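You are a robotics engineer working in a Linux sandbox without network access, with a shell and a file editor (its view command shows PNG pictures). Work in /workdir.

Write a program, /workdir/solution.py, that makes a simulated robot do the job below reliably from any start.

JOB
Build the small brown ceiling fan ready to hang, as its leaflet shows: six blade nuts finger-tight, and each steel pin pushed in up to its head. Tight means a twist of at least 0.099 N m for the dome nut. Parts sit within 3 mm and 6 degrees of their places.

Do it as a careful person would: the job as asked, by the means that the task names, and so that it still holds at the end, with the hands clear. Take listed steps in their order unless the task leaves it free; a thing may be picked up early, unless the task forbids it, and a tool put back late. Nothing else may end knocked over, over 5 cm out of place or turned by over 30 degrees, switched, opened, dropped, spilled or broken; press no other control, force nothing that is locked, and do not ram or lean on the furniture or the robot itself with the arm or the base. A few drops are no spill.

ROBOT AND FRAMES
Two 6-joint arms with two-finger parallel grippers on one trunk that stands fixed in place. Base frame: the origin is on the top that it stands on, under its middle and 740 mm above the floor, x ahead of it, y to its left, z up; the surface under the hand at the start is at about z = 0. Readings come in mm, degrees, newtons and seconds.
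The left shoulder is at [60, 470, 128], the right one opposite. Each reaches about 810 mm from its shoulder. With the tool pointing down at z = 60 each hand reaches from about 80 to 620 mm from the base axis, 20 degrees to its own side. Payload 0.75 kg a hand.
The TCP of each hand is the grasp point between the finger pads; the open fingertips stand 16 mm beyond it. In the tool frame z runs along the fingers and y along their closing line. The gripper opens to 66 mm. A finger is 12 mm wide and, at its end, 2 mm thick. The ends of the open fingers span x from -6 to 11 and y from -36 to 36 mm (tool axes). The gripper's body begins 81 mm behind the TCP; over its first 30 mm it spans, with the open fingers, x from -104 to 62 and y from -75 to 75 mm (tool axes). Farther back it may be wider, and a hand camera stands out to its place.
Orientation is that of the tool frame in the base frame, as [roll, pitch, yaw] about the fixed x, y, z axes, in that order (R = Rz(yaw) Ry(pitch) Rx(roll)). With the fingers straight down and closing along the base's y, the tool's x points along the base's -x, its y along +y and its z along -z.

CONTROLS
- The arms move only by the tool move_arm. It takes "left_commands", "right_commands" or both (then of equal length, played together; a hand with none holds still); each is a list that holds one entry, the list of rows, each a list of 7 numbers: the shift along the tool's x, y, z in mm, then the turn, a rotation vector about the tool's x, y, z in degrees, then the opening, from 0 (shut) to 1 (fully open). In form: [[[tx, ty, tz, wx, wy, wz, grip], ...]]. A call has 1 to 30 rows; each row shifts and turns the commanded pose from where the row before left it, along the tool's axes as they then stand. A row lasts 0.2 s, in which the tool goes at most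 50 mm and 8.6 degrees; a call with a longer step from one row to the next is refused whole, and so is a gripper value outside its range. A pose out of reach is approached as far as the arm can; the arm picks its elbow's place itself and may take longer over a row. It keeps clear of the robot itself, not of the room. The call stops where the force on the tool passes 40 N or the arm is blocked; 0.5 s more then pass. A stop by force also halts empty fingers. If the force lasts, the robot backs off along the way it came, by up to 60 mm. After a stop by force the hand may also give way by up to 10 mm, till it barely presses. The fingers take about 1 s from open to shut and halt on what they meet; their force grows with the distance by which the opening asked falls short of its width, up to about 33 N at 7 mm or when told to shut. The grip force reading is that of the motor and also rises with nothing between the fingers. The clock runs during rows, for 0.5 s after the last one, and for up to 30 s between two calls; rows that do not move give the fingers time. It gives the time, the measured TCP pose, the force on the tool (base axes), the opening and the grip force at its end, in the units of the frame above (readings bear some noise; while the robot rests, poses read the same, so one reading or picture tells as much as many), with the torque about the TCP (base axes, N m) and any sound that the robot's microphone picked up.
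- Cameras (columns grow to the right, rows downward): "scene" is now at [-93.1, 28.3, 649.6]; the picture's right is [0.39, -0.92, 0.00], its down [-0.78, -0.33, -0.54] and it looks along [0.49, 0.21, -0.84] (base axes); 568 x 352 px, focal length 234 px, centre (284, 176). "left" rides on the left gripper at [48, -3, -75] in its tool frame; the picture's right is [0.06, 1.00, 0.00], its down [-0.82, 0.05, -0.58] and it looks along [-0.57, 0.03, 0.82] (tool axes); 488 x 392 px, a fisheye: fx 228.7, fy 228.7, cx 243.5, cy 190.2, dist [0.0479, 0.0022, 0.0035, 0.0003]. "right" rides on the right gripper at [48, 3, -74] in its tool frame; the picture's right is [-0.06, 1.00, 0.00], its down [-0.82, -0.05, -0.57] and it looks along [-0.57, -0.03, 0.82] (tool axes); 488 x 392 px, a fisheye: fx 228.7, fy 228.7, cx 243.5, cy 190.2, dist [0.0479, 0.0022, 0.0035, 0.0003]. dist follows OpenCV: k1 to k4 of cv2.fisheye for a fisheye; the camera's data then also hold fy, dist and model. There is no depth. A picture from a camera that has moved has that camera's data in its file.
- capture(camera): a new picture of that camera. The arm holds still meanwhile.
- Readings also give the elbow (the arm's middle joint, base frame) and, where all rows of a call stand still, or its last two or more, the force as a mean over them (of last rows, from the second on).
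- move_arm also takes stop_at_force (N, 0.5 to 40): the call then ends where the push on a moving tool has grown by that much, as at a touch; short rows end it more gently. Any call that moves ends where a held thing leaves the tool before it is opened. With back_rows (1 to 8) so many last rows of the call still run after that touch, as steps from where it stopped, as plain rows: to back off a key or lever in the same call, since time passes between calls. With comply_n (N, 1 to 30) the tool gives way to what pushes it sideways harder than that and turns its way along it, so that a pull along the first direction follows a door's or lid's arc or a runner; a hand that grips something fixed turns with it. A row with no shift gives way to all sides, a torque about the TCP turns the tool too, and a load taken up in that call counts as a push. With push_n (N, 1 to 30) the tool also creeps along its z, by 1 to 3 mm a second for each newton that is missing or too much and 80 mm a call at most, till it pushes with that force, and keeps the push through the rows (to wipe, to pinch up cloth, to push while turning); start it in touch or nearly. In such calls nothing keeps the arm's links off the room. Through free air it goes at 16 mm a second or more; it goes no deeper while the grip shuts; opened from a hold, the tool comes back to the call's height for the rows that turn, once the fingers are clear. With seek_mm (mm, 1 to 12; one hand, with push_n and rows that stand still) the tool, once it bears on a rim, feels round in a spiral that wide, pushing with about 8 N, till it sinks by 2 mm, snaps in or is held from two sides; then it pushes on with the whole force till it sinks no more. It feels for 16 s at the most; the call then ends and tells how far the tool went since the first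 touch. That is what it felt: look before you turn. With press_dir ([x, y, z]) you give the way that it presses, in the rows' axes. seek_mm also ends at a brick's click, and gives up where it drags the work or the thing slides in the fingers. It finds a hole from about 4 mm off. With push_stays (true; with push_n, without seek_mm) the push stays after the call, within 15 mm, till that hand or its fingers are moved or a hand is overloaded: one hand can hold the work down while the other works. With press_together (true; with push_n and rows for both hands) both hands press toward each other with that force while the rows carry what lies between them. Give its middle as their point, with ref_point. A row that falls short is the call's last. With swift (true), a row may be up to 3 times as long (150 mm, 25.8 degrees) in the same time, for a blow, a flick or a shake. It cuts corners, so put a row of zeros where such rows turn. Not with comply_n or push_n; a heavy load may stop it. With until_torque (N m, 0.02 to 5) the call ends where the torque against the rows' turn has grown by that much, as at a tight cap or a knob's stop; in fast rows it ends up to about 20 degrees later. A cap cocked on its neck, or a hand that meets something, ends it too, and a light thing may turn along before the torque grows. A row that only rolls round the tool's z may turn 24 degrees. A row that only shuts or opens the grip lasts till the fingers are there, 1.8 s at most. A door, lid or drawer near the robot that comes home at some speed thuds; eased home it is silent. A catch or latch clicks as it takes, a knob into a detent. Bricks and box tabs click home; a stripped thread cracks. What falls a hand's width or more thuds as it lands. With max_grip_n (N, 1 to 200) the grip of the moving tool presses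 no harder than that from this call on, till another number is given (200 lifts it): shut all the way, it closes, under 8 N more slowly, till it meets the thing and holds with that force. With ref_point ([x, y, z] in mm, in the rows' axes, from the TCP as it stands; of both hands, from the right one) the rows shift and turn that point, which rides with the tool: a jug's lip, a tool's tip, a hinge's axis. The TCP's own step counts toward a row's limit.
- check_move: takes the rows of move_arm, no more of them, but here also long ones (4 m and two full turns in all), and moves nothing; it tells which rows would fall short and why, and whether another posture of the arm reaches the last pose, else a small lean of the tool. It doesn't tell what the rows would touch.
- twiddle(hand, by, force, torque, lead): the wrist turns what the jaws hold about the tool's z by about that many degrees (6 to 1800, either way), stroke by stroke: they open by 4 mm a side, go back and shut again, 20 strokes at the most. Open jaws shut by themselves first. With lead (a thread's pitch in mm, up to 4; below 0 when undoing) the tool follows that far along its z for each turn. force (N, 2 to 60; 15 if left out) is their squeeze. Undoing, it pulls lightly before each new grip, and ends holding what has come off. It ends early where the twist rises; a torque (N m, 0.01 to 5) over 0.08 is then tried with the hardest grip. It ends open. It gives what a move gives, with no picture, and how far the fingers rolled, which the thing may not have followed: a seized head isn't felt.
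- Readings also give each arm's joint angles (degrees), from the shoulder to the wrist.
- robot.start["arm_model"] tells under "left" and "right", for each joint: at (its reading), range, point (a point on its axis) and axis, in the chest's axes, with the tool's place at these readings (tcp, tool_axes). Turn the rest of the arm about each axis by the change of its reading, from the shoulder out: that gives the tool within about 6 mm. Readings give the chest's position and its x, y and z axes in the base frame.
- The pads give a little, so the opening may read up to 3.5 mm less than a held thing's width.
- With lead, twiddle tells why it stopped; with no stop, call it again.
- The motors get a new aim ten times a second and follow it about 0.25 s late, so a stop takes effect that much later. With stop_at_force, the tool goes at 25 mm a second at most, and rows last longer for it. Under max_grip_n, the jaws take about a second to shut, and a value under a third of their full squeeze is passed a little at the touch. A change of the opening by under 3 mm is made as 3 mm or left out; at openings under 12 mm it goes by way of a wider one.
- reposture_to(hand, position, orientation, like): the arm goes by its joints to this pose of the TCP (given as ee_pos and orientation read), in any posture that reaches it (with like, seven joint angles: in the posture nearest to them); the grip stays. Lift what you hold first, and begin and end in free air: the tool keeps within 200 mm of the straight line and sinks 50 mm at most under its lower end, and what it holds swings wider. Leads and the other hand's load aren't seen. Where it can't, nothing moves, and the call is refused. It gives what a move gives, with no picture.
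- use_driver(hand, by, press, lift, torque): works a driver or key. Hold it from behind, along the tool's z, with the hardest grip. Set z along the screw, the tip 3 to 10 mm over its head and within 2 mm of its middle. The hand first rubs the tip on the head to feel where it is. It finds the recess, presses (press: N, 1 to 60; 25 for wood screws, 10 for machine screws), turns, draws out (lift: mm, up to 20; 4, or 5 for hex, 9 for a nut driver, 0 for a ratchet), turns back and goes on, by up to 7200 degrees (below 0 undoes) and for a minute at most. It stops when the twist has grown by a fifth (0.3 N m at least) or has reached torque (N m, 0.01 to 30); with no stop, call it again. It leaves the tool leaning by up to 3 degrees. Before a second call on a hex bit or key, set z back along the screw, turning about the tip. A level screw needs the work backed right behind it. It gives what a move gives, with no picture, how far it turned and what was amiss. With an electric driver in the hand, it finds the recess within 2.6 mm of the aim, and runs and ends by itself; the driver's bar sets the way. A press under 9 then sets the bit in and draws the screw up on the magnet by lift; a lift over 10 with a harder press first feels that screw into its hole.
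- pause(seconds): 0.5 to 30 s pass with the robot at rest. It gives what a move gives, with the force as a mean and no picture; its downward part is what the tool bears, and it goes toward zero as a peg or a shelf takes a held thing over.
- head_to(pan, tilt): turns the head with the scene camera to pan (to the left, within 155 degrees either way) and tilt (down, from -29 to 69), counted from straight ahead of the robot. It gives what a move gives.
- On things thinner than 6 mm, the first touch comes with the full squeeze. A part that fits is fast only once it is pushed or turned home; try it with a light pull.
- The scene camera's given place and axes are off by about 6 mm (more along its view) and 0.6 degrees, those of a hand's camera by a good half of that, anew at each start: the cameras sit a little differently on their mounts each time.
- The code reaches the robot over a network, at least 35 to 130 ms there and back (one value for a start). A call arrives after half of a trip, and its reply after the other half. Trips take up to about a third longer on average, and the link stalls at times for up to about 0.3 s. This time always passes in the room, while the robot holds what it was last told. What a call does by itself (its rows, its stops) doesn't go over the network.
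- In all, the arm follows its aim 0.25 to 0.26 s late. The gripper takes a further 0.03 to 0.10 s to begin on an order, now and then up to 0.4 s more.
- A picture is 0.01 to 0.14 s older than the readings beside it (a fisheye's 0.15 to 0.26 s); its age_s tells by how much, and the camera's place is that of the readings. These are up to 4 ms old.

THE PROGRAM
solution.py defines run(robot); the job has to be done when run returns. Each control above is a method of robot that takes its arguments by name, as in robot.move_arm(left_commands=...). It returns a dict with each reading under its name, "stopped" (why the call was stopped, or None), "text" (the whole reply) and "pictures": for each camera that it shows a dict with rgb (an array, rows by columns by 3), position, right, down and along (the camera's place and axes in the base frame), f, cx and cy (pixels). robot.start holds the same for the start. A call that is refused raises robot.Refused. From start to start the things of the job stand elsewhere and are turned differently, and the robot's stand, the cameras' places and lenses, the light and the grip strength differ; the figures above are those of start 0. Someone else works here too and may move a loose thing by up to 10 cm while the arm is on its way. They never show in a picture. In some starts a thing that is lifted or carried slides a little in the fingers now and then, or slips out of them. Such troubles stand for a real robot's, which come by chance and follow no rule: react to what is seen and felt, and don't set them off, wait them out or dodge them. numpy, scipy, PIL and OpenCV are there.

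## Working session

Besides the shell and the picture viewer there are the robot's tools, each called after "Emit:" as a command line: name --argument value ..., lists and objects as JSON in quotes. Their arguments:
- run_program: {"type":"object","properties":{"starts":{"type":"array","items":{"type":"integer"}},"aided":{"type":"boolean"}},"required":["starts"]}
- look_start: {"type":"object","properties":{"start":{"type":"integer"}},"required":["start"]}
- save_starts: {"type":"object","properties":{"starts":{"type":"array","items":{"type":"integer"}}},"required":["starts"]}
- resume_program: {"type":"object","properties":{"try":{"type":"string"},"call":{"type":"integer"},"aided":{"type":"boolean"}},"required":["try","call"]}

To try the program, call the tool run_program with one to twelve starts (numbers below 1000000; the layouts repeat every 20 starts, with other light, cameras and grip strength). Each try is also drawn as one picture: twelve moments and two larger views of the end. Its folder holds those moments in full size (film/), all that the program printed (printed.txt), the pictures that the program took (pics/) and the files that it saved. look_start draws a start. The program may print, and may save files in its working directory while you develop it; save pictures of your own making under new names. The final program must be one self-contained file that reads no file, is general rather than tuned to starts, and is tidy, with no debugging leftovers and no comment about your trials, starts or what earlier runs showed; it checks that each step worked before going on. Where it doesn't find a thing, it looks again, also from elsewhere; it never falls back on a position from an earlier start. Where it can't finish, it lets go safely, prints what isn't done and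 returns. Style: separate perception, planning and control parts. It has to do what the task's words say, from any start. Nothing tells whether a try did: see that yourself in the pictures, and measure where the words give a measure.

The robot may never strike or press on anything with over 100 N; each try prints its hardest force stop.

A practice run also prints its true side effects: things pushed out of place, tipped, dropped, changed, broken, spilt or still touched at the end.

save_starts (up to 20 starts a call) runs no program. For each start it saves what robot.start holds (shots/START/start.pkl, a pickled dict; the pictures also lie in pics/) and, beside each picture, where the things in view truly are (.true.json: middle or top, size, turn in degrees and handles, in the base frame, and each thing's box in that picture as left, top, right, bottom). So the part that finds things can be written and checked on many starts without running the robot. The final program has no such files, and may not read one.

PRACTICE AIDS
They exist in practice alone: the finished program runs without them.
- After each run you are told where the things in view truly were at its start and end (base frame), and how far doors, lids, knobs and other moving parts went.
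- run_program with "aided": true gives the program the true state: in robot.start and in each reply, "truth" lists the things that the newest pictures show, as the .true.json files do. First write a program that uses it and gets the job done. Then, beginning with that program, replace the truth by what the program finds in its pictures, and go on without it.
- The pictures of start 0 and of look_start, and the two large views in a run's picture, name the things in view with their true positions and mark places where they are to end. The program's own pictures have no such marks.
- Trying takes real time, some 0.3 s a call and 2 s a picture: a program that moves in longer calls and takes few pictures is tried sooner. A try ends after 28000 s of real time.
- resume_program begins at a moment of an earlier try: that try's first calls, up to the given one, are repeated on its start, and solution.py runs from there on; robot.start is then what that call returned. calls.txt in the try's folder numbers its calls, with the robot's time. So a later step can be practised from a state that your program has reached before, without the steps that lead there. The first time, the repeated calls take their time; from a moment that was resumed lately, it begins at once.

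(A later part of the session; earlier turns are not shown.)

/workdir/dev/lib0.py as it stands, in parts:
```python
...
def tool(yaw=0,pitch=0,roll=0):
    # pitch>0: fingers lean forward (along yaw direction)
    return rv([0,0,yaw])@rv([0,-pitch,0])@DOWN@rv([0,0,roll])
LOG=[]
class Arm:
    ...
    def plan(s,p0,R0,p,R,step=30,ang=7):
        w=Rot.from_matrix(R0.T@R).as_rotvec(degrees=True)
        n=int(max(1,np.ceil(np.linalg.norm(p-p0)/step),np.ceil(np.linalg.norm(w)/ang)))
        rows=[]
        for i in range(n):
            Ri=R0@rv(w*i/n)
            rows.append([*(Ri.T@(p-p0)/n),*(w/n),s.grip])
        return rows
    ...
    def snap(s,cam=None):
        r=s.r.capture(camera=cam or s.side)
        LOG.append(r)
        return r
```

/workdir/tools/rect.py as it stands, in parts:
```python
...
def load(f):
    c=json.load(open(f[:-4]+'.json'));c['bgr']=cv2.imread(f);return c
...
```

View /workdir/view/a.png

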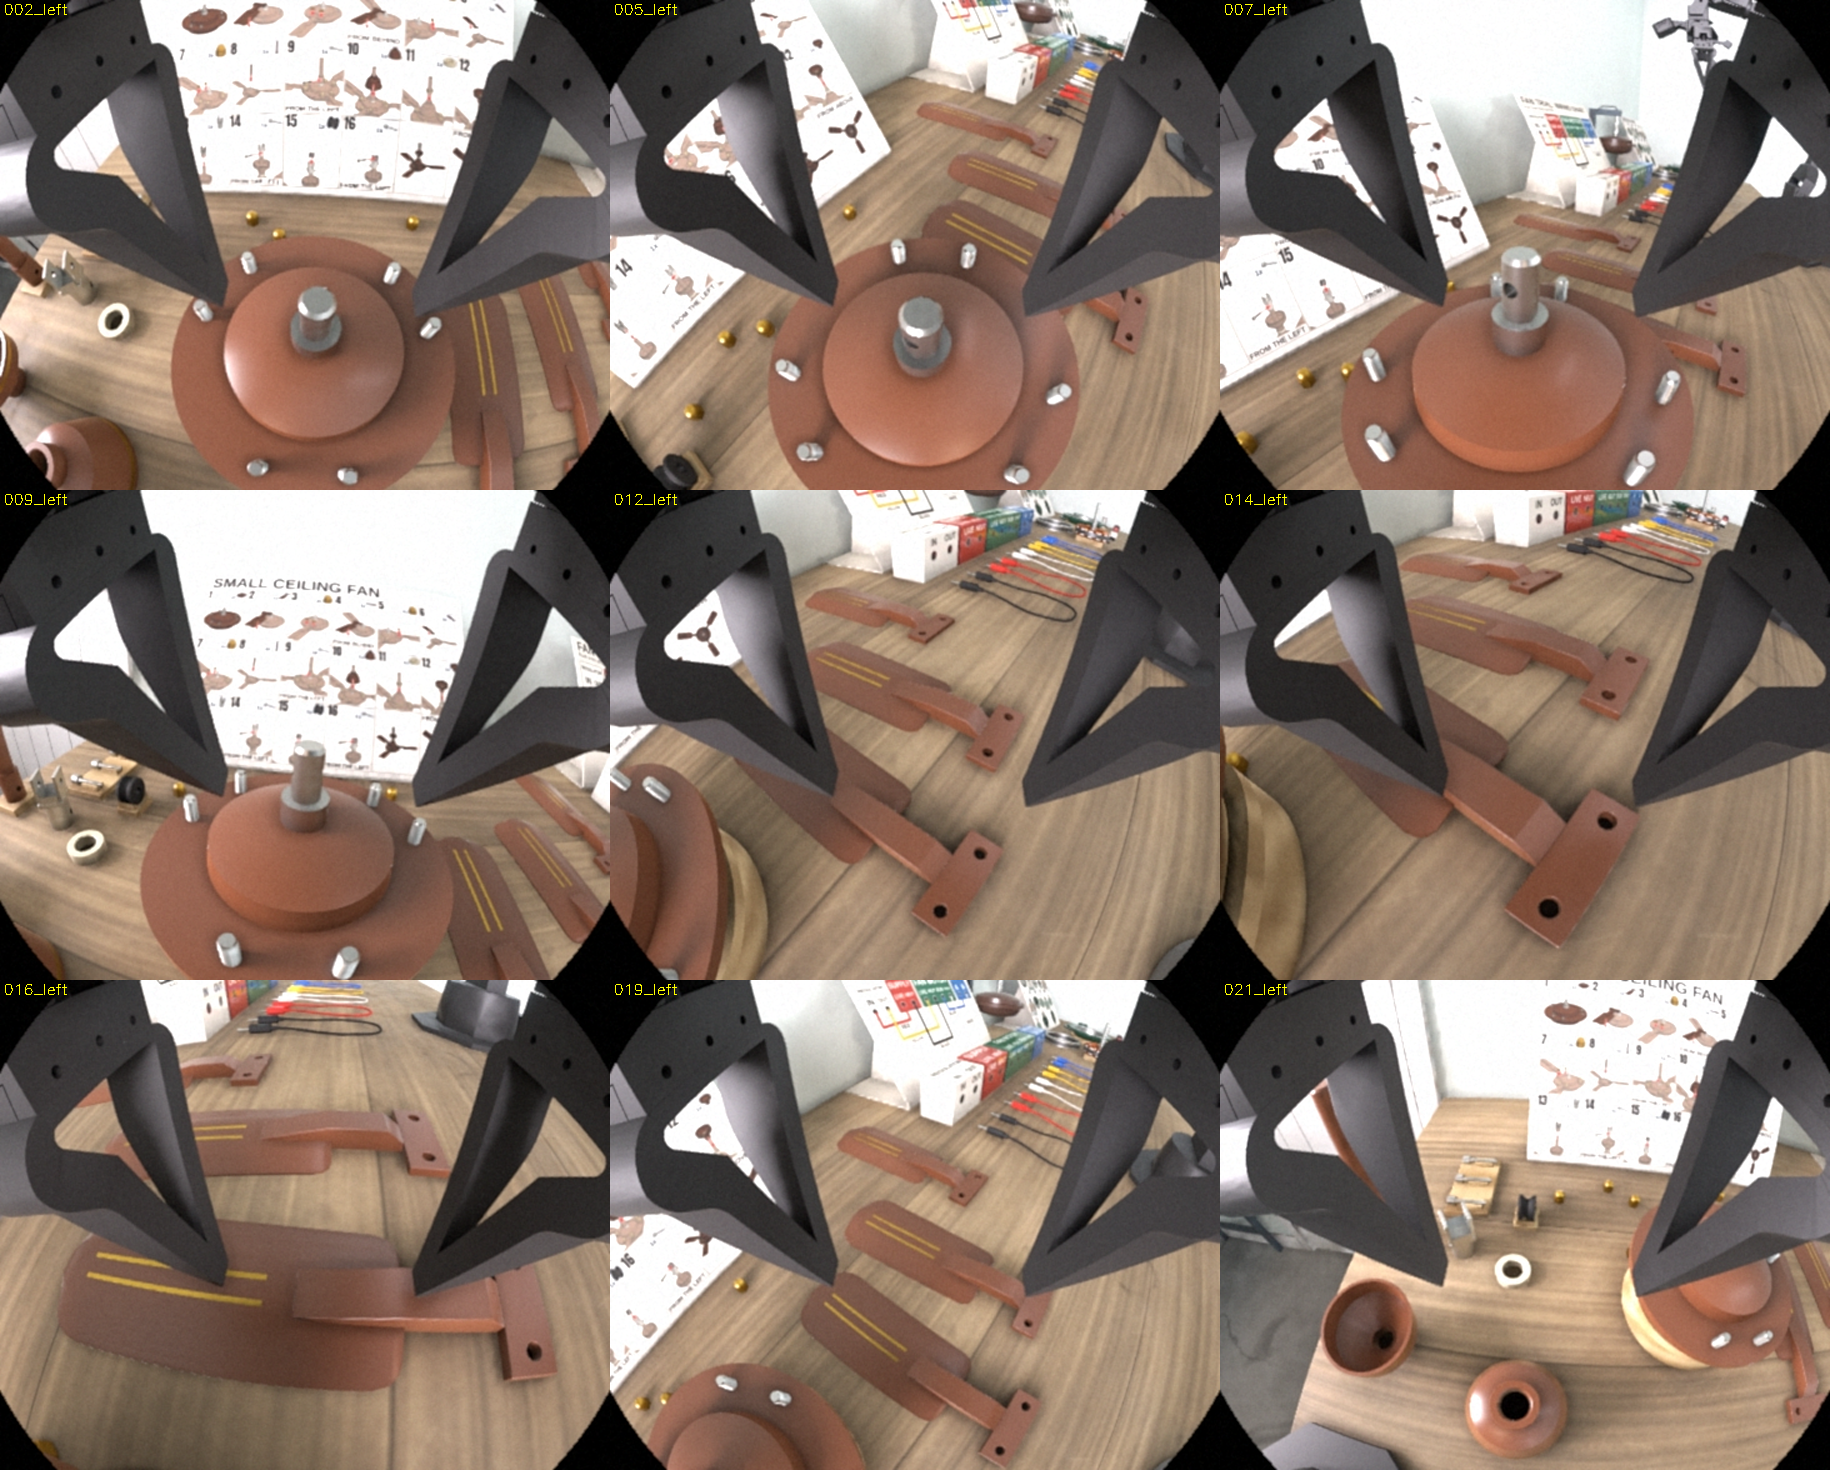

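View /workdir/view/b.png

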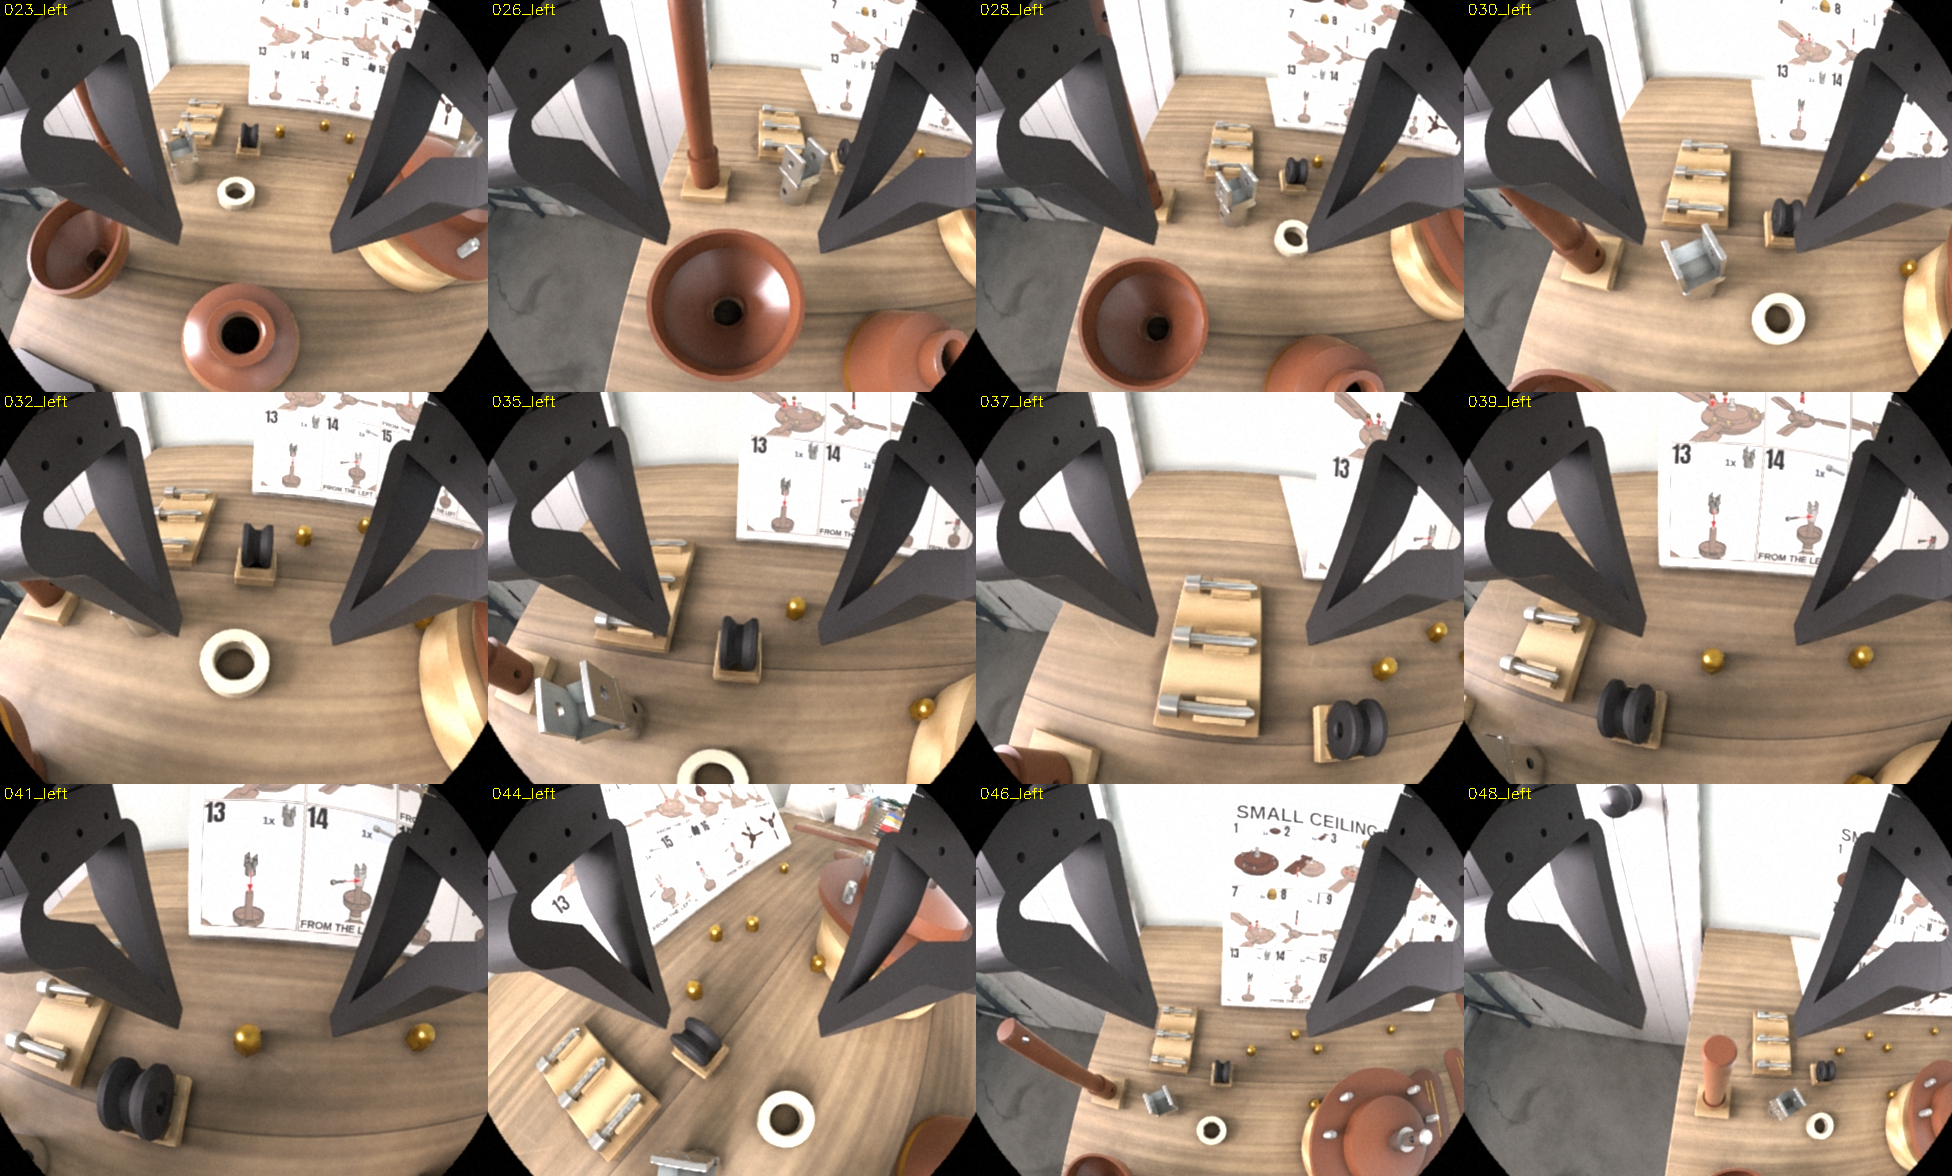

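```bash
cd /workdir; cat > dev/kin.py <<'E'
import numpy as np
from scipy.spatial.transform import Rotation as Rot
def rv(v): return Rot.from_rotvec(np.asarray(v,float), degrees=True).as_matrix()
def rpy(a): return Rot.from_euler('xyz', a, degrees=True).as_matrix()
def logR(R): return Rot.from_matrix(R).as_rotvec(degrees=True)
class Kin:
    def __init__(s,start,side):
        m=start['arm_model'][side];k=[0,1,3,4,5,6]
        s.at=np.array(m['at'])[k];s.pt=np.array(m['point'])[k]+start['chest position'];a=np.array(m['axis'])[k]
        s.ax=a/np.linalg.norm(a,axis=1)[:,None];s.tcp=np.array(m['tcp'])+start['chest position']
        s.R=Rot.from_matrix(np.array(m['tool_axes']).T).as_matrix()
    def fk(s,q,jac=False):
        R=np.eye(3);t=np.zeros(3);A=[];P=[]
        for i in range(6):
            A.append(R@s.ax[i]);P.append(R@s.pt[i]+t)
            Ri=rv(s.ax[i]*(q[i]-s.at[i]));t=t+R@(s.pt[i]-Ri@s.pt[i]);R=R@Ri
        p=R@s.tcp+t
        if jac:
            A=np.array(A);return p,R@s.R,np.vstack([np.cross(A,p-np.array(P)).T*np.pi/180,A.T])
        return p,R@s.R
    def ik(s,p,R,q):
        q=np.array(q,float)
        for _ in range(30):
            p0,R0,J=s.fk(q,True);e=np.r_[p-p0,logR(R@R0.T)];d=np.linalg.solve(J,e);q+=d/max(1,abs(d).max()/20)
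            if abs(d).max()<1e-4:break
        return q
E
python3 - <<'E'
import sys,pickle;sys.path.insert(0,'dev')
from kin import *
np.set_printoptions(precision=2,suppress=True,linewidth=160)
st=pickle.load(open('shots/0/start.pkl','rb'));K=Kin(st,'left')
L=pickle.load(open('runs/005_start0/log.pkl','rb'))
for r in L[:20]:
    if 't' in r:
        q=np.array(r['left_joint angles'])[[0,1,3,4,5,6]];p,R=K.fk(q)
        print(p-r['left_ee_pos'],logR(R@rpy(r['left_orientation']).T),K.ik(np.array(r['left_ee_pos']),rpy(r['left_orientation']),q)-q)
E
cat dev/lib0.py > solution.py; cat >> solution.py <<'E'
def run(robot):
    L=Arm(robot,'left')
    S={'p':L.p,'R':L.R};D=[]
    def to(p,R=None,hold=0,tag=''):
        p=np.array(p,float);R=S['R'] if R is None else R
        rows=L.plan(S['p'],S['R'],p,R)+[[0,0,0,0,0,0,1]]*hold
        r=L.rows(rows);S['p']=p;S['R']=R;D.append((tag,p,R,LOG[-1]))
    for p0,R0 in [([335,200,180],tool(-50,0)),([335,220,170],tool(-90,55))]:
        to(p0,R0,tag='go')
        for i in range(3): to(p0,tag='hold')
        for ax in range(3):
            for d in [1.5]*6+[-1.5]*12+[1.5]*6:
                to(S['p']+np.eye(3)[ax]*d,tag='s%d'%ax)
        for ax in range(3):
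            for d in [0.5]*4+[-.5]*8+[.5]*4:
                to(S['p'],rv(np.eye(3)[ax]*d)@S['R'],tag='r%d'%ax)
        rng=np.random.default_rng(0)
        for i in range(25):
            to(np.array(p0)+rng.uniform(-20,20,3),rv(rng.uniform(-4,4,3))@R0,tag='rand')
            if i%5==0: to(S['p'],tag='hold')
    pickle.dump((robot.start,D),open('log.pkl','wb'))
E
```

```text
[ 0.41 -0.13 -0.22] [ 0.   -0.04  0.  ] [ 0.02 -0.06  0.04  0.03  0.05  0.01]
[-0.11 -0.07 -0.56] [ 0.05  0.02 -0.05] [-0.02 -0.05 -0.04  0.01  0.04  0.02]
[-0.03  0.47 -0.96] [0.16 0.02 0.03] [-0.01 -0.06 -0.09  0.16  0.03 -0.11]
[-0.13 -0.21  0.28] [-0.02 -0.02  0.02] [-0.04  0.    0.05  0.02 -0.05 -0.05]
[-0.22  0.17  0.3 ] [-0.02 -0.04 -0.02] [-0.03  0.09 -0.09  0.03  0.03 -0.01]
[0.68 0.07 0.59] [-0.03 -0.03  0.04] [ 0.07  0.03  0.07  0.02 -0.06  0.02]
[ 0.26 -0.07 -0.16] [-0.03 -0.04  0.04] [ 0.02 -0.01 -0.01  0.02  0.07 -0.03]
[0.1  0.07 0.07] [-0.03 -0.02 -0.01] [ 0.01  0.06 -0.09 -0.    0.07  0.02]
[ 0.17  0.2  -0.37] [ 0.06  0.04 -0.03] [ 0.04 -0.06 -0.03  0.03  0.01  0.06]
[0.39 0.03 0.1 ] [ 0.03 -0.07 -0.04] [ 0.01 -0.02  0.04  0.07  0.02  0.02]
```

Emit:
run_program --starts '[0,1]'

```text
start 0: the program ran to its end; ended at 271 s after 308 calls; force stops 0; side effects: none; picture: runs/006_start0/film.png
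truly, at the start (base frame, mm): short fan blade middle [310.0, -4.0, 8.0], turned -1.0 degrees; short fan blade middle [344.0, -115.0, 8.0], turned 2.0 degrees; short fan blade middle [482.0, -231.0, 8.0], turned -1.0 degrees; down rod middle [385.0, 490.0, 105.0], turned -90.0 degrees; steel pin middle [440.0, 410.0, 15.0], turned -177.0 degrees; bell canopy middle [220.0, 323.0, 33.0], turned -90.0 degrees; trim ring middle [355.0, 342.0, 6.0], turned -76.0 degrees; cup canopy middle [261.0, 456.0, 27.0], turned -79.0 degrees; shackle middle [380.0, 401.0, 31.0], turned -59.0 degrees; steel pin middle [480.0, 410.0, 15.0], turned -3.0 degrees; rubber reel middle [430.0, 335.0, 23.0], turned 0.0 degrees; steel pin middle [520.0, 410.0, 15.0], turned -177.0 degrees; dome nut middle [393.0, 209.0, 8.0], turned -83.0 degrees; dome nut middle [468.0, 296.0, 8.0], turned -92.0 degrees; dome nut middle [497.0, 230.0, 8.0], turned -88.0 degrees; dome nut middle [474.0, 196.0, 8.0], turned -126.0 degrees
truly, at the end (base frame, mm): short fan blade middle [310.0, -4.0, 8.0], turned -1.0 degrees; short fan blade middle [344.0, -115.0, 8.0], turned 2.0 degrees; short fan blade middle [482.0, -231.0, 8.0], turned -1.0 degrees; down rod middle [385.0, 490.0, 105.0], turned -90.0 degrees; steel pin middle [440.0, 410.0, 15.0], turned -177.0 degrees; bell canopy middle [220.0, 323.0, 33.0], turned -90.0 degrees; trim ring middle [355.0, 342.0, 6.0], turned -76.0 degrees; cup canopy middle [261.0, 456.0, 27.0], turned -79.0 degrees; shackle middle [380.0, 401.0, 31.0], turned -59.0 degrees; steel pin middle [480.0, 410.0, 15.0], turned -3.0 degrees; rubber reel middle [430.0, 335.0, 23.0], turned 0.0 degrees; steel pin middle [520.0, 410.0, 15.0], turned -177.0 degrees; dome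 nut middle [393.0, 209.0, 8.0], turned -83.0 degrees; dome nut middle [468.0, 296.0, 8.0], turned -92.0 degrees; dome nut middle [497.0, 230.0, 8.0], turned -88.0 degrees; dome nut middle [474.0, 196.0, 8.0], turned -126.0 degrees

start 1: the program ran to its end; ended at 247 s after 308 calls; force stops 0; side effects: none; picture: runs/006_start1/film.png
truly, at the start (base frame, mm): short fan blade middle [360.0, -13.0, 8.0], turned 1.0 degrees; short fan blade middle [338.0, -114.0, 8.0], turned 1.0 degrees; short fan blade middle [296.0, -265.0, 8.0], turned 18.0 degrees; down rod middle [385.0, 490.0, 105.0], turned -90.0 degrees; steel pin middle [440.0, 410.0, 15.0], turned -177.0 degrees; bell canopy middle [238.0, 309.0, 33.0], turned -82.0 degrees; trim ring middle [333.0, 309.0, 6.0], turned -95.0 degrees; cup canopy middle [255.0, 439.0, 27.0], turned -62.0 degrees; shackle middle [395.0, 433.0, 31.0], turned -86.0 degrees; steel pin middle [480.0, 410.0, 15.0], turned -3.0 degrees; rubber reel middle [430.0, 335.0, 23.0], turned 0.0 degrees; steel pin middle [520.0, 410.0, 15.0], turned -177.0 degrees; dome nut middle [460.0, 275.0, 8.0], turned -62.0 degrees; dome nut middle [435.0, 166.0, 8.0], turned -117.0 degrees; dome nut middle [477.0, 240.0, 8.0], turned -77.0 degrees; dome nut middle [405.0, 93.0, 8.0], turned -53.0 degrees
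truly, at the end (base frame, mm): short fan blade middle [360.0, -13.0, 8.0], turned 1.0 degrees; short fan blade middle [338.0, -114.0, 8.0], turned 1.0 degrees; short fan blade middle [296.0, -265.0, 8.0], turned 18.0 degrees; down rod middle [385.0, 490.0, 105.0], turned -90.0 degrees; steel pin middle [440.0, 410.0, 15.0], turned -177.0 degrees; bell canopy middle [238.0, 309.0, 33.0], turned -82.0 degrees; trim ring middle [333.0, 309.0, 6.0], turned -95.0 degrees; cup canopy middle [255.0, 439.0, 27.0], turned -62.0 degrees; shackle middle [395.0, 433.0, 31.0], turned -86.0 degrees; steel pin middle [480.0, 410.0, 15.0], turned -3.0 degrees; rubber reel middle [430.0, 335.0, 23.0], turned 0.0 degrees; steel pin middle [520.0, 410.0, 15.0], turned -177.0 degrees; dome nut middle [460.0, 275.0, 8.0], turned -62.0 degrees; dome nut middle [435.0, 166.0, 8.0], turned -117.0 degrees; dome nut middle [477.0, 240.0, 8.0], turned -77.0 degrees; dome nut middle [405.0, 93.0, 8.0], turned -53.0 degrees
```

```bash
cd /workdir; python3 - <<'E'
import sys,pickle;sys.path.insert(0,'dev')
from kin import *
np.set_printoptions(precision=2,suppress=True,linewidth=200,floatmode='fixed',sign=' ')
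st,D=pickle.load(open('runs/006_start0/log.pkl','rb'));K=Kin(st,'left')
for tag,p,R,r in D[:28]+D[52:66]+D[124:140]:
    q0=np.array(r['left_joint angles'])[[0,1,3,4,5,6]];pm=np.array(r['left_ee_pos']);Rm=rpy(r['left_orientation'])
    q=K.ik(pm,Rm,q0);qc=K.ik(p,R,q0);J=K.fk(q,True)[2]
    tau=(J[:3].T*180/np.pi/1000)@r['left_wrist_force']+J[3:].T@r['left_torque']
    print(tag,p,pm-p,qc-q,tau)
E
```

```text
go [ 335.00  200.00  180.00] [-1.40  4.00 -2.40] [ 0.03  0.09 -0.58  0.48 -0.37 -0.33] [-0.30  0.43  1.51 -0.11  0.95  0.01]
hold [ 335.00  200.00  180.00] [-1.00  3.60 -2.50] [ 0.03 -0.02 -0.46  0.48 -0.38 -0.33] [-0.12  0.13  1.25  0.00  0.87  0.02]
hold [ 335.00  200.00  180.00] [-0.90  3.50 -2.40] [ 0.03  0.02 -0.49  0.48 -0.29 -0.33] [-0.14  0.30  1.35 -0.01  0.89  0.04]
hold [ 335.00  200.00  180.00] [-0.60  3.40 -2.30] [ 0.05 -0.03 -0.41  0.48 -0.32 -0.31] [-0.52  0.07  0.86 -0.24  0.68 -0.01]
s0 [ 336.50  200.00  180.00] [-1.40  2.40 -2.20] [-0.13  0.01 -0.45  0.47 -0.23 -0.29] [ 0.12  0.28  1.47  0.11  0.89 -0.01]
s0 [ 338.00  200.00  180.00] [-1.70  1.10 -2.00] [-0.29 -0.05 -0.33  0.46 -0.18 -0.45] [ 0.13  0.12  1.24  0.10  0.74 -0.02]
s0 [ 339.50  200.00  180.00] [-1.40  1.30 -2.10] [-0.24 -0.06 -0.33  0.46 -0.17 -0.30] [-0.03  0.31  1.39  0.02  0.83 -0.00]
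s0 [ 341.00  200.00  180.00] [-1.50  1.30 -1.90] [-0.25  0.02 -0.40  0.45 -0.08 -0.31] [ 0.09  0.13  1.35  0.06  0.83 -0.01]
s0 [ 342.50  200.00  180.00] [-1.30  1.20 -1.70] [-0.28  0.06 -0.41  0.54  0.00 -0.45] [-0.36  0.18  1.39 -0.13  0.82  0.02]
s0 [ 344.00  200.00  180.00] [-1.80  0.40 -2.20] [-0.42 -0.05 -0.36  0.55 -0.03 -0.49] [ 0.04  0.84  1.73  0.04  0.77 -0.02]
s0 [ 342.50  200.00  180.00] [ 0.10  0.70 -2.20] [-0.20 -0.27 -0.07  0.55 -0.10 -0.37] [ 0.38  0.30  0.91  0.26  0.45  0.01]
s0 [ 341.00  200.00  180.00] [ 1.60  0.70 -2.20] [-0.04 -0.47  0.20  0.55 -0.17 -0.12] [-0.02 -0.55 -0.56 -0.03 -0.13  0.00]
s0 [ 339.50  200.00  180.00] [ 2.80  0.40 -2.20] [ 0.05 -0.68  0.46  0.55 -0.23 -0.12] [-0.12 -0.24 -0.74 -0.06 -0.39 -0.03]
s0 [ 338.00  200.00  180.00] [ 3.10  0.10 -3.30] [ 0.09 -0.92  0.57  0.47 -0.30 -0.07] [ 0.03 -0.49 -1.23  0.02 -0.56 -0.01]
s0 [ 336.50  200.00  180.00] [ 3.00  0.10 -4.30] [ 0.07 -1.07  0.56  0.49 -0.35  0.00] [ 0.08 -0.08 -1.27  0.09 -0.75 -0.02]
s0 [ 335.00  200.00  180.00] [ 2.70  0.40 -6.20] [ 0.06 -1.24  0.41  0.52 -0.33 -0.01] [-0.22 -0.04 -1.54 -0.10 -0.99 -0.00]
s0 [ 333.50  200.00  180.00] [ 2.80  0.30 -6.70] [ 0.05 -1.34  0.45  0.53 -0.36 -0.02] [-0.21 -0.06 -1.65 -0.05 -1.05  0.02]
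s0 [ 332.00  200.00  180.00] [ 2.70  0.50 -6.90] [ 0.07 -1.31  0.36  0.52 -0.31 -0.00] [ 0.00 -0.04 -1.47 -0.01 -0.93 -0.04]
s0 [ 330.50  200.00  180.00] [ 2.80  0.80 -7.20] [ 0.11 -1.29  0.28  0.52 -0.24 -0.06] [-0.11  0.03 -1.60 -0.04 -1.05 -0.01]
s0 [ 329.00  200.00  180.00] [ 2.90  0.70 -6.30] [ 0.12 -1.23  0.36  0.51 -0.30 -0.05] [-0.07  0.36 -1.27  0.00 -1.07  0.03]
s0 [ 327.50  200.00  180.00] [ 2.30  0.90 -6.30] [ 0.08 -1.12  0.22  0.50 -0.26 -0.09] [-0.28  0.33 -1.20 -0.09 -0.95  0.01]
s0 [ 326.00  200.00  180.00] [ 2.40  1.00 -6.60] [ 0.10 -1.19  0.25  0.51 -0.32 -0.07] [-0.09  0.21 -1.22  0.02 -0.87  0.01]
s0 [ 327.50  200.00  180.00] [ 0.80  1.00 -6.50] [-0.07 -0.92 -0.08  0.50 -0.16 -0.24] [-0.32  0.09 -1.16 -0.11 -0.77  0.02]
s0 [ 329.00  200.00  180.00] [-0.70  0.90 -6.40] [-0.24 -0.73 -0.31  0.50 -0.13 -0.41] [ 0.02  0.35  0.29  0.04  0.02  0.01]
s0 [ 330.50  200.00  180.00] [-1.10  1.50 -6.20] [-0.22 -0.59 -0.45  0.50 -0.13 -0.39] [-0.11  0.47  0.60 -0.02  0.18 -0.00]
s0 [ 332.00  200.00  180.00] [-0.70  1.50 -4.80] [-0.21 -0.40 -0.42  0.58 -0.04 -0.40] [-0.18  0.68  1.25 -0.08  0.44 -0.01]
s0 [ 333.50  200.00  180.00] [-1.50  1.30 -4.20] [-0.32 -0.24 -0.51  0.57 -0.01 -0.40] [ 0.02  0.66  1.43  0.04  0.59  0.00]
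s0 [ 335.00  200.00  180.00] [-1.10  1.60 -2.20] [-0.23  0.00 -0.43  0.55 -0.02 -0.30] [ 0.20  0.20  1.25  0.14  0.69  0.00]
s2 [ 335.00  200.00  181.50] [ 1.10 -1.40 -6.50] [-0.34 -1.13  0.21  0.59 -0.03 -0.42] [ 0.15 -0.30 -1.03  0.13 -0.60  0.02]
s2 [ 335.00  200.00  183.00] [ 0.50 -0.60 -7.50] [-0.33 -1.10 -0.03  0.61 -0.03 -0.40] [-0.19  0.42 -0.11 -0.05 -0.40  0.03]
s2 [ 335.00  200.00  184.50] [ 0.10 -0.10 -8.80] [-0.32 -1.14 -0.23  0.63  0.01 -0.50] [ 0.07  0.55 -0.37  0.04 -0.66 -0.01]
s2 [ 335.00  200.00  186.00] [ 0.10  0.10 -9.80] [-0.26 -1.20 -0.33  0.54  0.08 -0.32] [ 0.16  0.66  0.27  0.10 -0.29  0.01]
s2 [ 335.00  200.00  187.50] [ -0.30   0.70 -10.30] [-0.24 -1.21 -0.43  0.56 -0.02 -0.31] [-0.09  1.01  0.36 -0.01 -0.38  0.01]
s2 [ 335.00  200.00  189.00] [ 0.20  0.20 -9.70] [-0.24 -1.18 -0.34  0.54  0.07 -0.30] [ 0.11  0.66  0.21  0.05 -0.35  0.03]
s2 [ 335.00  200.00  187.50] [ 0.40  0.40 -7.90] [-0.19 -1.15 -0.04  0.54 -0.27 -0.25] [ 0.32  0.63 -0.15  0.18 -0.44  0.02]
s2 [ 335.00  200.00  186.00] [ 1.10 -0.30 -6.30] [-0.24 -1.16  0.29  0.62 -0.38 -0.31] [ 0.32  0.42 -1.21  0.17 -0.99 -0.00]
s2 [ 335.00  200.00  184.50] [ 1.30 -0.50 -5.20] [-0.23 -1.06  0.37  0.60 -0.36 -0.30] [ 0.24  0.16 -1.07  0.14 -0.75 -0.00]
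s2 [ 335.00  200.00  183.00] [ 1.40 -0.40 -4.20] [-0.20 -0.97  0.45  0.59 -0.43 -0.27] [-0.20 -0.16 -1.09 -0.08 -0.55  0.02]
s2 [ 335.00  200.00  181.50] [ 1.70 -0.60 -4.10] [-0.19 -0.97  0.47  0.59 -0.35 -0.26] [-0.30  0.06 -1.11 -0.16 -0.73 -0.01]
s2 [ 335.00  200.00  180.00] [ 1.50 -0.70 -3.40] [-0.21 -0.87  0.48  0.58 -0.36 -0.29] [ 0.30  0.11 -0.78  0.14 -0.53  0.01]
s2 [ 335.00  200.00  178.50] [ 1.40 -0.50 -3.20] [-0.20 -0.83  0.46  0.58 -0.38 -0.28] [ 0.10 -0.27 -0.98  0.03 -0.44 -0.01]
s2 [ 335.00  200.00  177.00] [ 1.30 -0.20 -2.90] [-0.18 -0.77  0.44  0.58 -0.42 -0.26] [ 0.02 -0.31 -1.30  0.02 -0.68  0.02]
rand [ 340.48  190.79  161.64] [ 1.22  1.51  3.06] [-0.14  0.16  0.42  0.87 -0.53 -0.31] [-0.09 -0.50 -0.60 -0.01 -0.08  0.05]
hold [ 340.48  190.79  161.64] [ 1.02  1.21  2.46] [-0.10  0.12  0.35  0.66 -0.43 -0.21] [ 0.34 -0.39 -0.29  0.13  0.13 -0.05]
rand [ 339.27  209.18  181.74] [ 0.63  1.72 -1.64] [ 0.11 -0.14 -0.15  0.28 -0.07 -0.48] [-0.09  0.48  1.48  0.04  0.69 -0.00]
rand [ 349.30  181.34  189.19] [-1.10  2.26 -2.49] [-0.30 -0.01 -0.43  0.88 -0.17  0.05] [ 0.41  0.17  1.47  0.16  1.07  0.01]
rand [ 326.99  196.91  161.13] [ 2.91  0.39 -6.33] [ 0.19 -1.34  0.52  0.30 -0.36  0.22] [-0.10  0.35 -1.21  0.04 -0.92  0.02]
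rand [ 339.62  195.35  199.89] [ 0.28  1.95 -2.19] [ 0.16  0.06 -0.52  0.13  0.25  0.01] [-0.21  0.37  1.28 -0.09  0.67 -0.03]
rand [ 342.54  195.56  165.40] [ 1.06  0.54 -2.10] [-0.09 -0.50  0.25  0.50 -0.30 -0.36] [ 0.40 -0.51 -1.51  0.14 -0.76 -0.01]
hold [ 342.54  195.56  165.40] [ 0.96  0.54 -2.40] [-0.10 -0.50  0.19  0.50 -0.24 -0.37] [ 0.10 -0.28 -1.18  0.01 -0.60  0.06]
rand [ 334.43  215.58  197.36] [ 2.27 -1.48 -6.26] [-0.31 -1.16  0.27  0.71  0.08 -0.20] [ 0.21 -0.17 -1.54  0.12 -1.08  0.02]
rand [ 338.77  193.52  175.66] [-1.17  2.68 -1.46] [ 0.07  0.07 -0.39  0.14 -0.30  0.29] [-0.29 -0.07  1.15 -0.04  0.96  0.02]
rand [ 318.36  213.31  191.48] [ 3.54 -1.81 -6.08] [-0.24 -1.20  0.34  0.76  0.35 -0.65] [ 0.05  0.30 -1.31  0.00 -1.19  0.01]
rand [ 328.44  186.01  178.01] [-1.24  3.29 -2.11] [ 0.13  0.13 -0.59  0.11 -0.18  0.36] [-0.09  0.25  1.27  0.03  0.87 -0.02]
rand [ 331.18  187.94  163.63] [ 1.42  0.16  2.27] [-0.17 -0.04  0.48  0.67 -0.38 -0.01] [ 0.05 -0.93 -0.72 -0.02  0.05 -0.00]
hold [ 331.18  187.94  163.63] [ 1.22  0.06  1.87] [-0.20 -0.11  0.49  0.67 -0.43 -0.05] [ 0.03 -0.67 -0.93 -0.05 -0.19 -0.02]
rand [ 322.98  217.68  174.60] [ 1.92  0.12 -5.40] [-0.25 -1.07  0.30  0.87 -0.22 -0.47] [-0.06  0.10 -1.39 -0.09 -0.92 -0.02]
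rand [ 332.62  218.18  180.00] [-1.62  1.92 -1.90] [-0.12  0.35 -0.81  0.32  0.37  0.09] [-0.10  0.58  1.38 -0.02  0.58 -0.00]
```

```bash
cd /workdir; cat > tools/crop.py <<'E'
import sys,cv2,numpy as np
# crop.py out scale cols file:x0,y0,w,h (coordinates in the picture turned by 180)
out,s,cols=sys.argv[1],float(sys.argv[2]),int(sys.argv[3]);ims=[]
for a in sys.argv[4:]:
    f,b=a.split(':');x,y,w,h=map(int,b.split(','))
    im=cv2.imread(f)[::-1,::-1][y:y+h,x:x+w]
    ims.append(cv2.resize(im,None,fx=s,fy=s,interpolation=cv2.INTER_CUBIC))
h=max(i.shape[0] for i in ims);w=max(i.shape[1] for i in ims)
rows=-(-len(ims)//cols);M=np.zeros((h*rows,w*cols,3),np.uint8)
for k,i in enumerate(ims): M[k//cols*h:k//cols*h+i.shape[0],k%cols*w:k%cols*w+i.shape[1]]=i
cv2.imwrite(out,M)
E
cat dev/lib0.py > solution.py; cat >> solution.py <<'E'
def run(robot):
    L=Arm(robot,'left');R=Arm(robot,'right')
    S={'p':L.p,'R':L.R}
    def to(p,R):
        p=np.array(p,float);rows=L.plan(S['p'],S['R'],p,R)+[[0,0,0,0,0,0,L.grip]]
        while rows: L.rows(rows[:30]);rows=rows[30:]
        S['p']=p;S['R']=R
        if L.last['stopped']:print('STOP',p,L.last['stopped'])
    rng=np.random.default_rng(1)
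    to([300,300,300],tool(-40,0))
    for i in range(60):
        Rt=tool(rng.uniform(-110,30),rng.uniform(-15,55))@rv([rng.uniform(-20,20),0,0])
        if i>=45: Rt=tool(rng.uniform(-110,-20),rng.uniform(-10,20),rng.uniform(-100,100))
        d=Rt@np.array([-0.3,0,0.95])
        cam=np.array([335,150,90])-d*rng.uniform(170,290)+rng.uniform(-25,25,3)
        p=cam-Rt@np.array([48,-3,-75]);p[2]=max(p[2],175)
        if np.hypot(p[0]-385,p[1]-490)<260 : p[2]=max(p[2],240)
        to(p,Rt);L.snap()
    to([300,300,300],tool(-40,0))
    for g in (0.75,0.5,0.3,0.15,0):
        L.rows([[0,0,0,0,0,0,g]]);L.rows([[0,0,0,0,0,0,g]]*2);L.snap()
    pickle.dump((robot.start,LOG),open('log.pkl','wb'))
E
P=runs/005_start0/pics; python3 tools/crop.py view/a.png 5 3 $P/007_left.png:190,180,110,130 $P/035_left.png:0,240,160,130 $P/037_left.png:160,220,130,130 $P/041_left.png:80,250,130,130 $P/026_left.png:170,100,180,130 $P/050_left.png:180,200,130,130
```

```text
[ WARN:0@0.258] global loadsave.cpp:275 findDecoder imread_('runs/005_start0/pics/050_left.png'): can't open/read file: check file path/integrity
Traceback (most recent call last):
  File "/workdir/tools/crop.py", line 6, in <module>
    im=cv2.imread(f)[::-1,::-1][y:y+h,x:x+w]
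       ~~~~~~~~~~~~~^^^^^^^^^^^
TypeError: 'NoneType' object is not subscriptable
```

Emit:
run_program --starts '[0,2,3]' --aided true

```text
start 0: the program ran to its end; ended at 182 s after 137 calls; force stops 0; side effects: none; picture: runs/007_start0/film.png
truly, at the start (base frame, mm): short fan blade middle [310.0, -4.0, 8.0], turned -1.0 degrees; short fan blade middle [344.0, -115.0, 8.0], turned 2.0 degrees; short fan blade middle [482.0, -231.0, 8.0], turned -1.0 degrees; down rod middle [385.0, 490.0, 105.0], turned -90.0 degrees; steel pin middle [440.0, 410.0, 15.0], turned -177.0 degrees; bell canopy middle [220.0, 323.0, 33.0], turned -90.0 degrees; trim ring middle [355.0, 342.0, 6.0], turned -76.0 degrees; cup canopy middle [261.0, 456.0, 27.0], turned -79.0 degrees; shackle middle [380.0, 401.0, 31.0], turned -59.0 degrees; steel pin middle [480.0, 410.0, 15.0], turned -3.0 degrees; rubber reel middle [430.0, 335.0, 23.0], turned 0.0 degrees; steel pin middle [520.0, 410.0, 15.0], turned -177.0 degrees; dome nut middle [393.0, 209.0, 8.0], turned -83.0 degrees; dome nut middle [468.0, 296.0, 8.0], turned -92.0 degrees; dome nut middle [497.0, 230.0, 8.0], turned -88.0 degrees; dome nut middle [474.0, 196.0, 8.0], turned -126.0 degrees
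truly, at the end (base frame, mm): short fan blade middle [310.0, -4.0, 8.0], turned -1.0 degrees; short fan blade middle [344.0, -115.0, 8.0], turned 2.0 degrees; short fan blade middle [482.0, -231.0, 8.0], turned -1.0 degrees; down rod middle [385.0, 490.0, 105.0], turned -90.0 degrees; steel pin middle [440.0, 410.0, 15.0], turned -177.0 degrees; bell canopy middle [220.0, 323.0, 33.0], turned -90.0 degrees; trim ring middle [355.0, 342.0, 6.0], turned -76.0 degrees; cup canopy middle [261.0, 456.0, 27.0], turned -79.0 degrees; shackle middle [380.0, 401.0, 31.0], turned -59.0 degrees; steel pin middle [480.0, 410.0, 15.0], turned -3.0 degrees; rubber reel middle [430.0, 335.0, 23.0], turned 0.0 degrees; steel pin middle [520.0, 410.0, 15.0], turned -177.0 degrees; dome nut middle [468.0, 296.0, 8.0], turned -92.0 degrees; dome nut middle [497.0, 230.0, 8.0], turned -88.0 degrees; dome nut middle [474.0, 196.0, 8.0], turned -126.0 degrees; dome nut middle [407.0, 90.0, 8.0], turned -67.0 degrees

start 2: the program ran to its end; ended at 173 s after 137 calls; force stops 0; side effects: none; picture: runs/007_start2/film.png
truly, at the start (base frame, mm): short fan blade middle [315.0, -2.0, 8.0], turned 4.0 degrees; short fan blade middle [362.0, -120.0, 8.0], turned 2.0 degrees; short fan blade middle [323.0, -239.0, 8.0], turned 2.0 degrees; down rod middle [385.0, 490.0, 105.0], turned -90.0 degrees; steel pin middle [440.0, 410.0, 15.0], turned -177.0 degrees; bell canopy middle [165.0, 229.0, 33.0], turned -103.0 degrees; trim ring middle [318.0, 296.0, 6.0], turned -63.0 degrees; cup canopy middle [231.0, 444.0, 27.0], turned -58.0 degrees; shackle middle [392.0, 382.0, 31.0], turned -94.0 degrees; steel pin middle [480.0, 410.0, 15.0], turned -3.0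 degrees; rubber reel middle [430.0, 335.0, 23.0], turned 0.0 degrees; steel pin middle [520.0, 410.0, 15.0], turned -177.0 degrees; dome nut middle [389.0, 240.0, 8.0], turned -114.0 degrees; dome nut middle [479.0, 292.0, 8.0], turned -71.0 degrees; dome nut middle [490.0, 226.0, 8.0], turned -114.0 degrees; dome nut middle [460.0, 149.0, 8.0], turned -99.0 degrees
truly, at the end (base frame, mm): short fan blade middle [315.0, -2.0, 8.0], turned 4.0 degrees; short fan blade middle [362.0, -120.0, 8.0], turned 2.0 degrees; short fan blade middle [323.0, -239.0, 8.0], turned 2.0 degrees; down rod middle [385.0, 490.0, 105.0], turned -90.0 degrees; steel pin middle [440.0, 410.0, 15.0], turned -177.0 degrees; bell canopy middle [165.0, 229.0, 33.0], turned -103.0 degrees; trim ring middle [318.0, 296.0, 6.0], turned -63.0 degrees; cup canopy middle [231.0, 444.0, 27.0], turned -58.0 degrees; shackle middle [392.0, 382.0, 31.0], turned -94.0 degrees; steel pin middle [480.0, 410.0, 15.0], turned -3.0 degrees; rubber reel middle [430.0, 335.0, 23.0], turned 0.0 degrees; steel pin middle [520.0, 410.0, 15.0], turned -177.0 degrees; dome nut middle [479.0, 292.0, 8.0], turned -71.0 degrees; dome nut middle [490.0, 226.0, 8.0], turned -114.0 degrees; dome nut middle [436.0, 219.0, 8.0], turned -107.0 degrees; dome nut middle [460.0, 149.0, 8.0], turned -99.0 degrees

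start 3: the program ran to its end; ended at 177 s after 137 calls; force stops 0; side effects: none; picture: runs/007_start3/film.png
truly, at the start (base frame, mm): short fan blade middle [389.0, -6.0, 8.0], turned 4.0 degrees; short fan blade middle [370.0, -112.0, 8.0], turned 0.0 degrees; short fan blade middle [259.0, -248.0, 8.0], turned -19.0 degrees; down rod middle [385.0, 490.0, 105.0], turned -90.0 degrees; steel pin middle [440.0, 410.0, 15.0], turned -177.0 degrees; bell canopy middle [183.0, 267.0, 33.0], turned -96.0 degrees; trim ring middle [378.0, 256.0, 6.0], turned -91.0 degrees; cup canopy middle [297.0, 397.0, 27.0], turned -100.0 degrees; shackle middle [384.0, 418.0, 31.0], turned -75.0 degrees; steel pin middle [480.0, 410.0, 15.0], turned -3.0 degrees; rubber reel middle [430.0, 335.0, 23.0], turned 0.0 degrees; steel pin middle [520.0, 410.0, 15.0], turned -177.0 degrees; dome nut middle [388.0, 365.0, 8.0], turned -109.0 degrees; dome nut middle [499.0, 325.0, 8.0], turned -104.0 degrees; dome nut middle [501.0, 261.0, 8.0], turned -100.0 degrees; dome nut middle [451.0, 140.0, 8.0], turned -123.0 degrees
truly, at the end (base frame, mm): short fan blade middle [389.0, -6.0, 8.0], turned 4.0 degrees; short fan blade middle [370.0, -112.0, 8.0], turned 0.0 degrees; short fan blade middle [259.0, -248.0, 8.0], turned -19.0 degrees; down rod middle [385.0, 490.0, 105.0], turned -90.0 degrees; steel pin middle [440.0, 410.0, 15.0], turned -177.0 degrees; bell canopy middle [183.0, 267.0, 33.0], turned -96.0 degrees; trim ring middle [378.0, 256.0, 6.0], turned -91.0 degrees; cup canopy middle [297.0, 397.0, 27.0], turned -100.0 degrees; shackle middle [384.0, 418.0, 31.0], turned -75.0 degrees; steel pin middle [480.0, 410.0, 15.0], turned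 -3.0 degrees; rubber reel middle [430.0, 335.0, 23.0], turned 0.0 degrees; steel pin middle [520.0, 410.0, 15.0], turned -177.0 degrees; dome nut middle [388.0, 365.0, 8.0], turned -109.0 degrees; dome nut middle [499.0, 325.0, 8.0], turned -104.0 degrees; dome nut middle [501.0, 261.0, 8.0], turned -100.0 degrees; dome nut middle [451.0, 140.0, 8.0], turned -123.0 degrees
```

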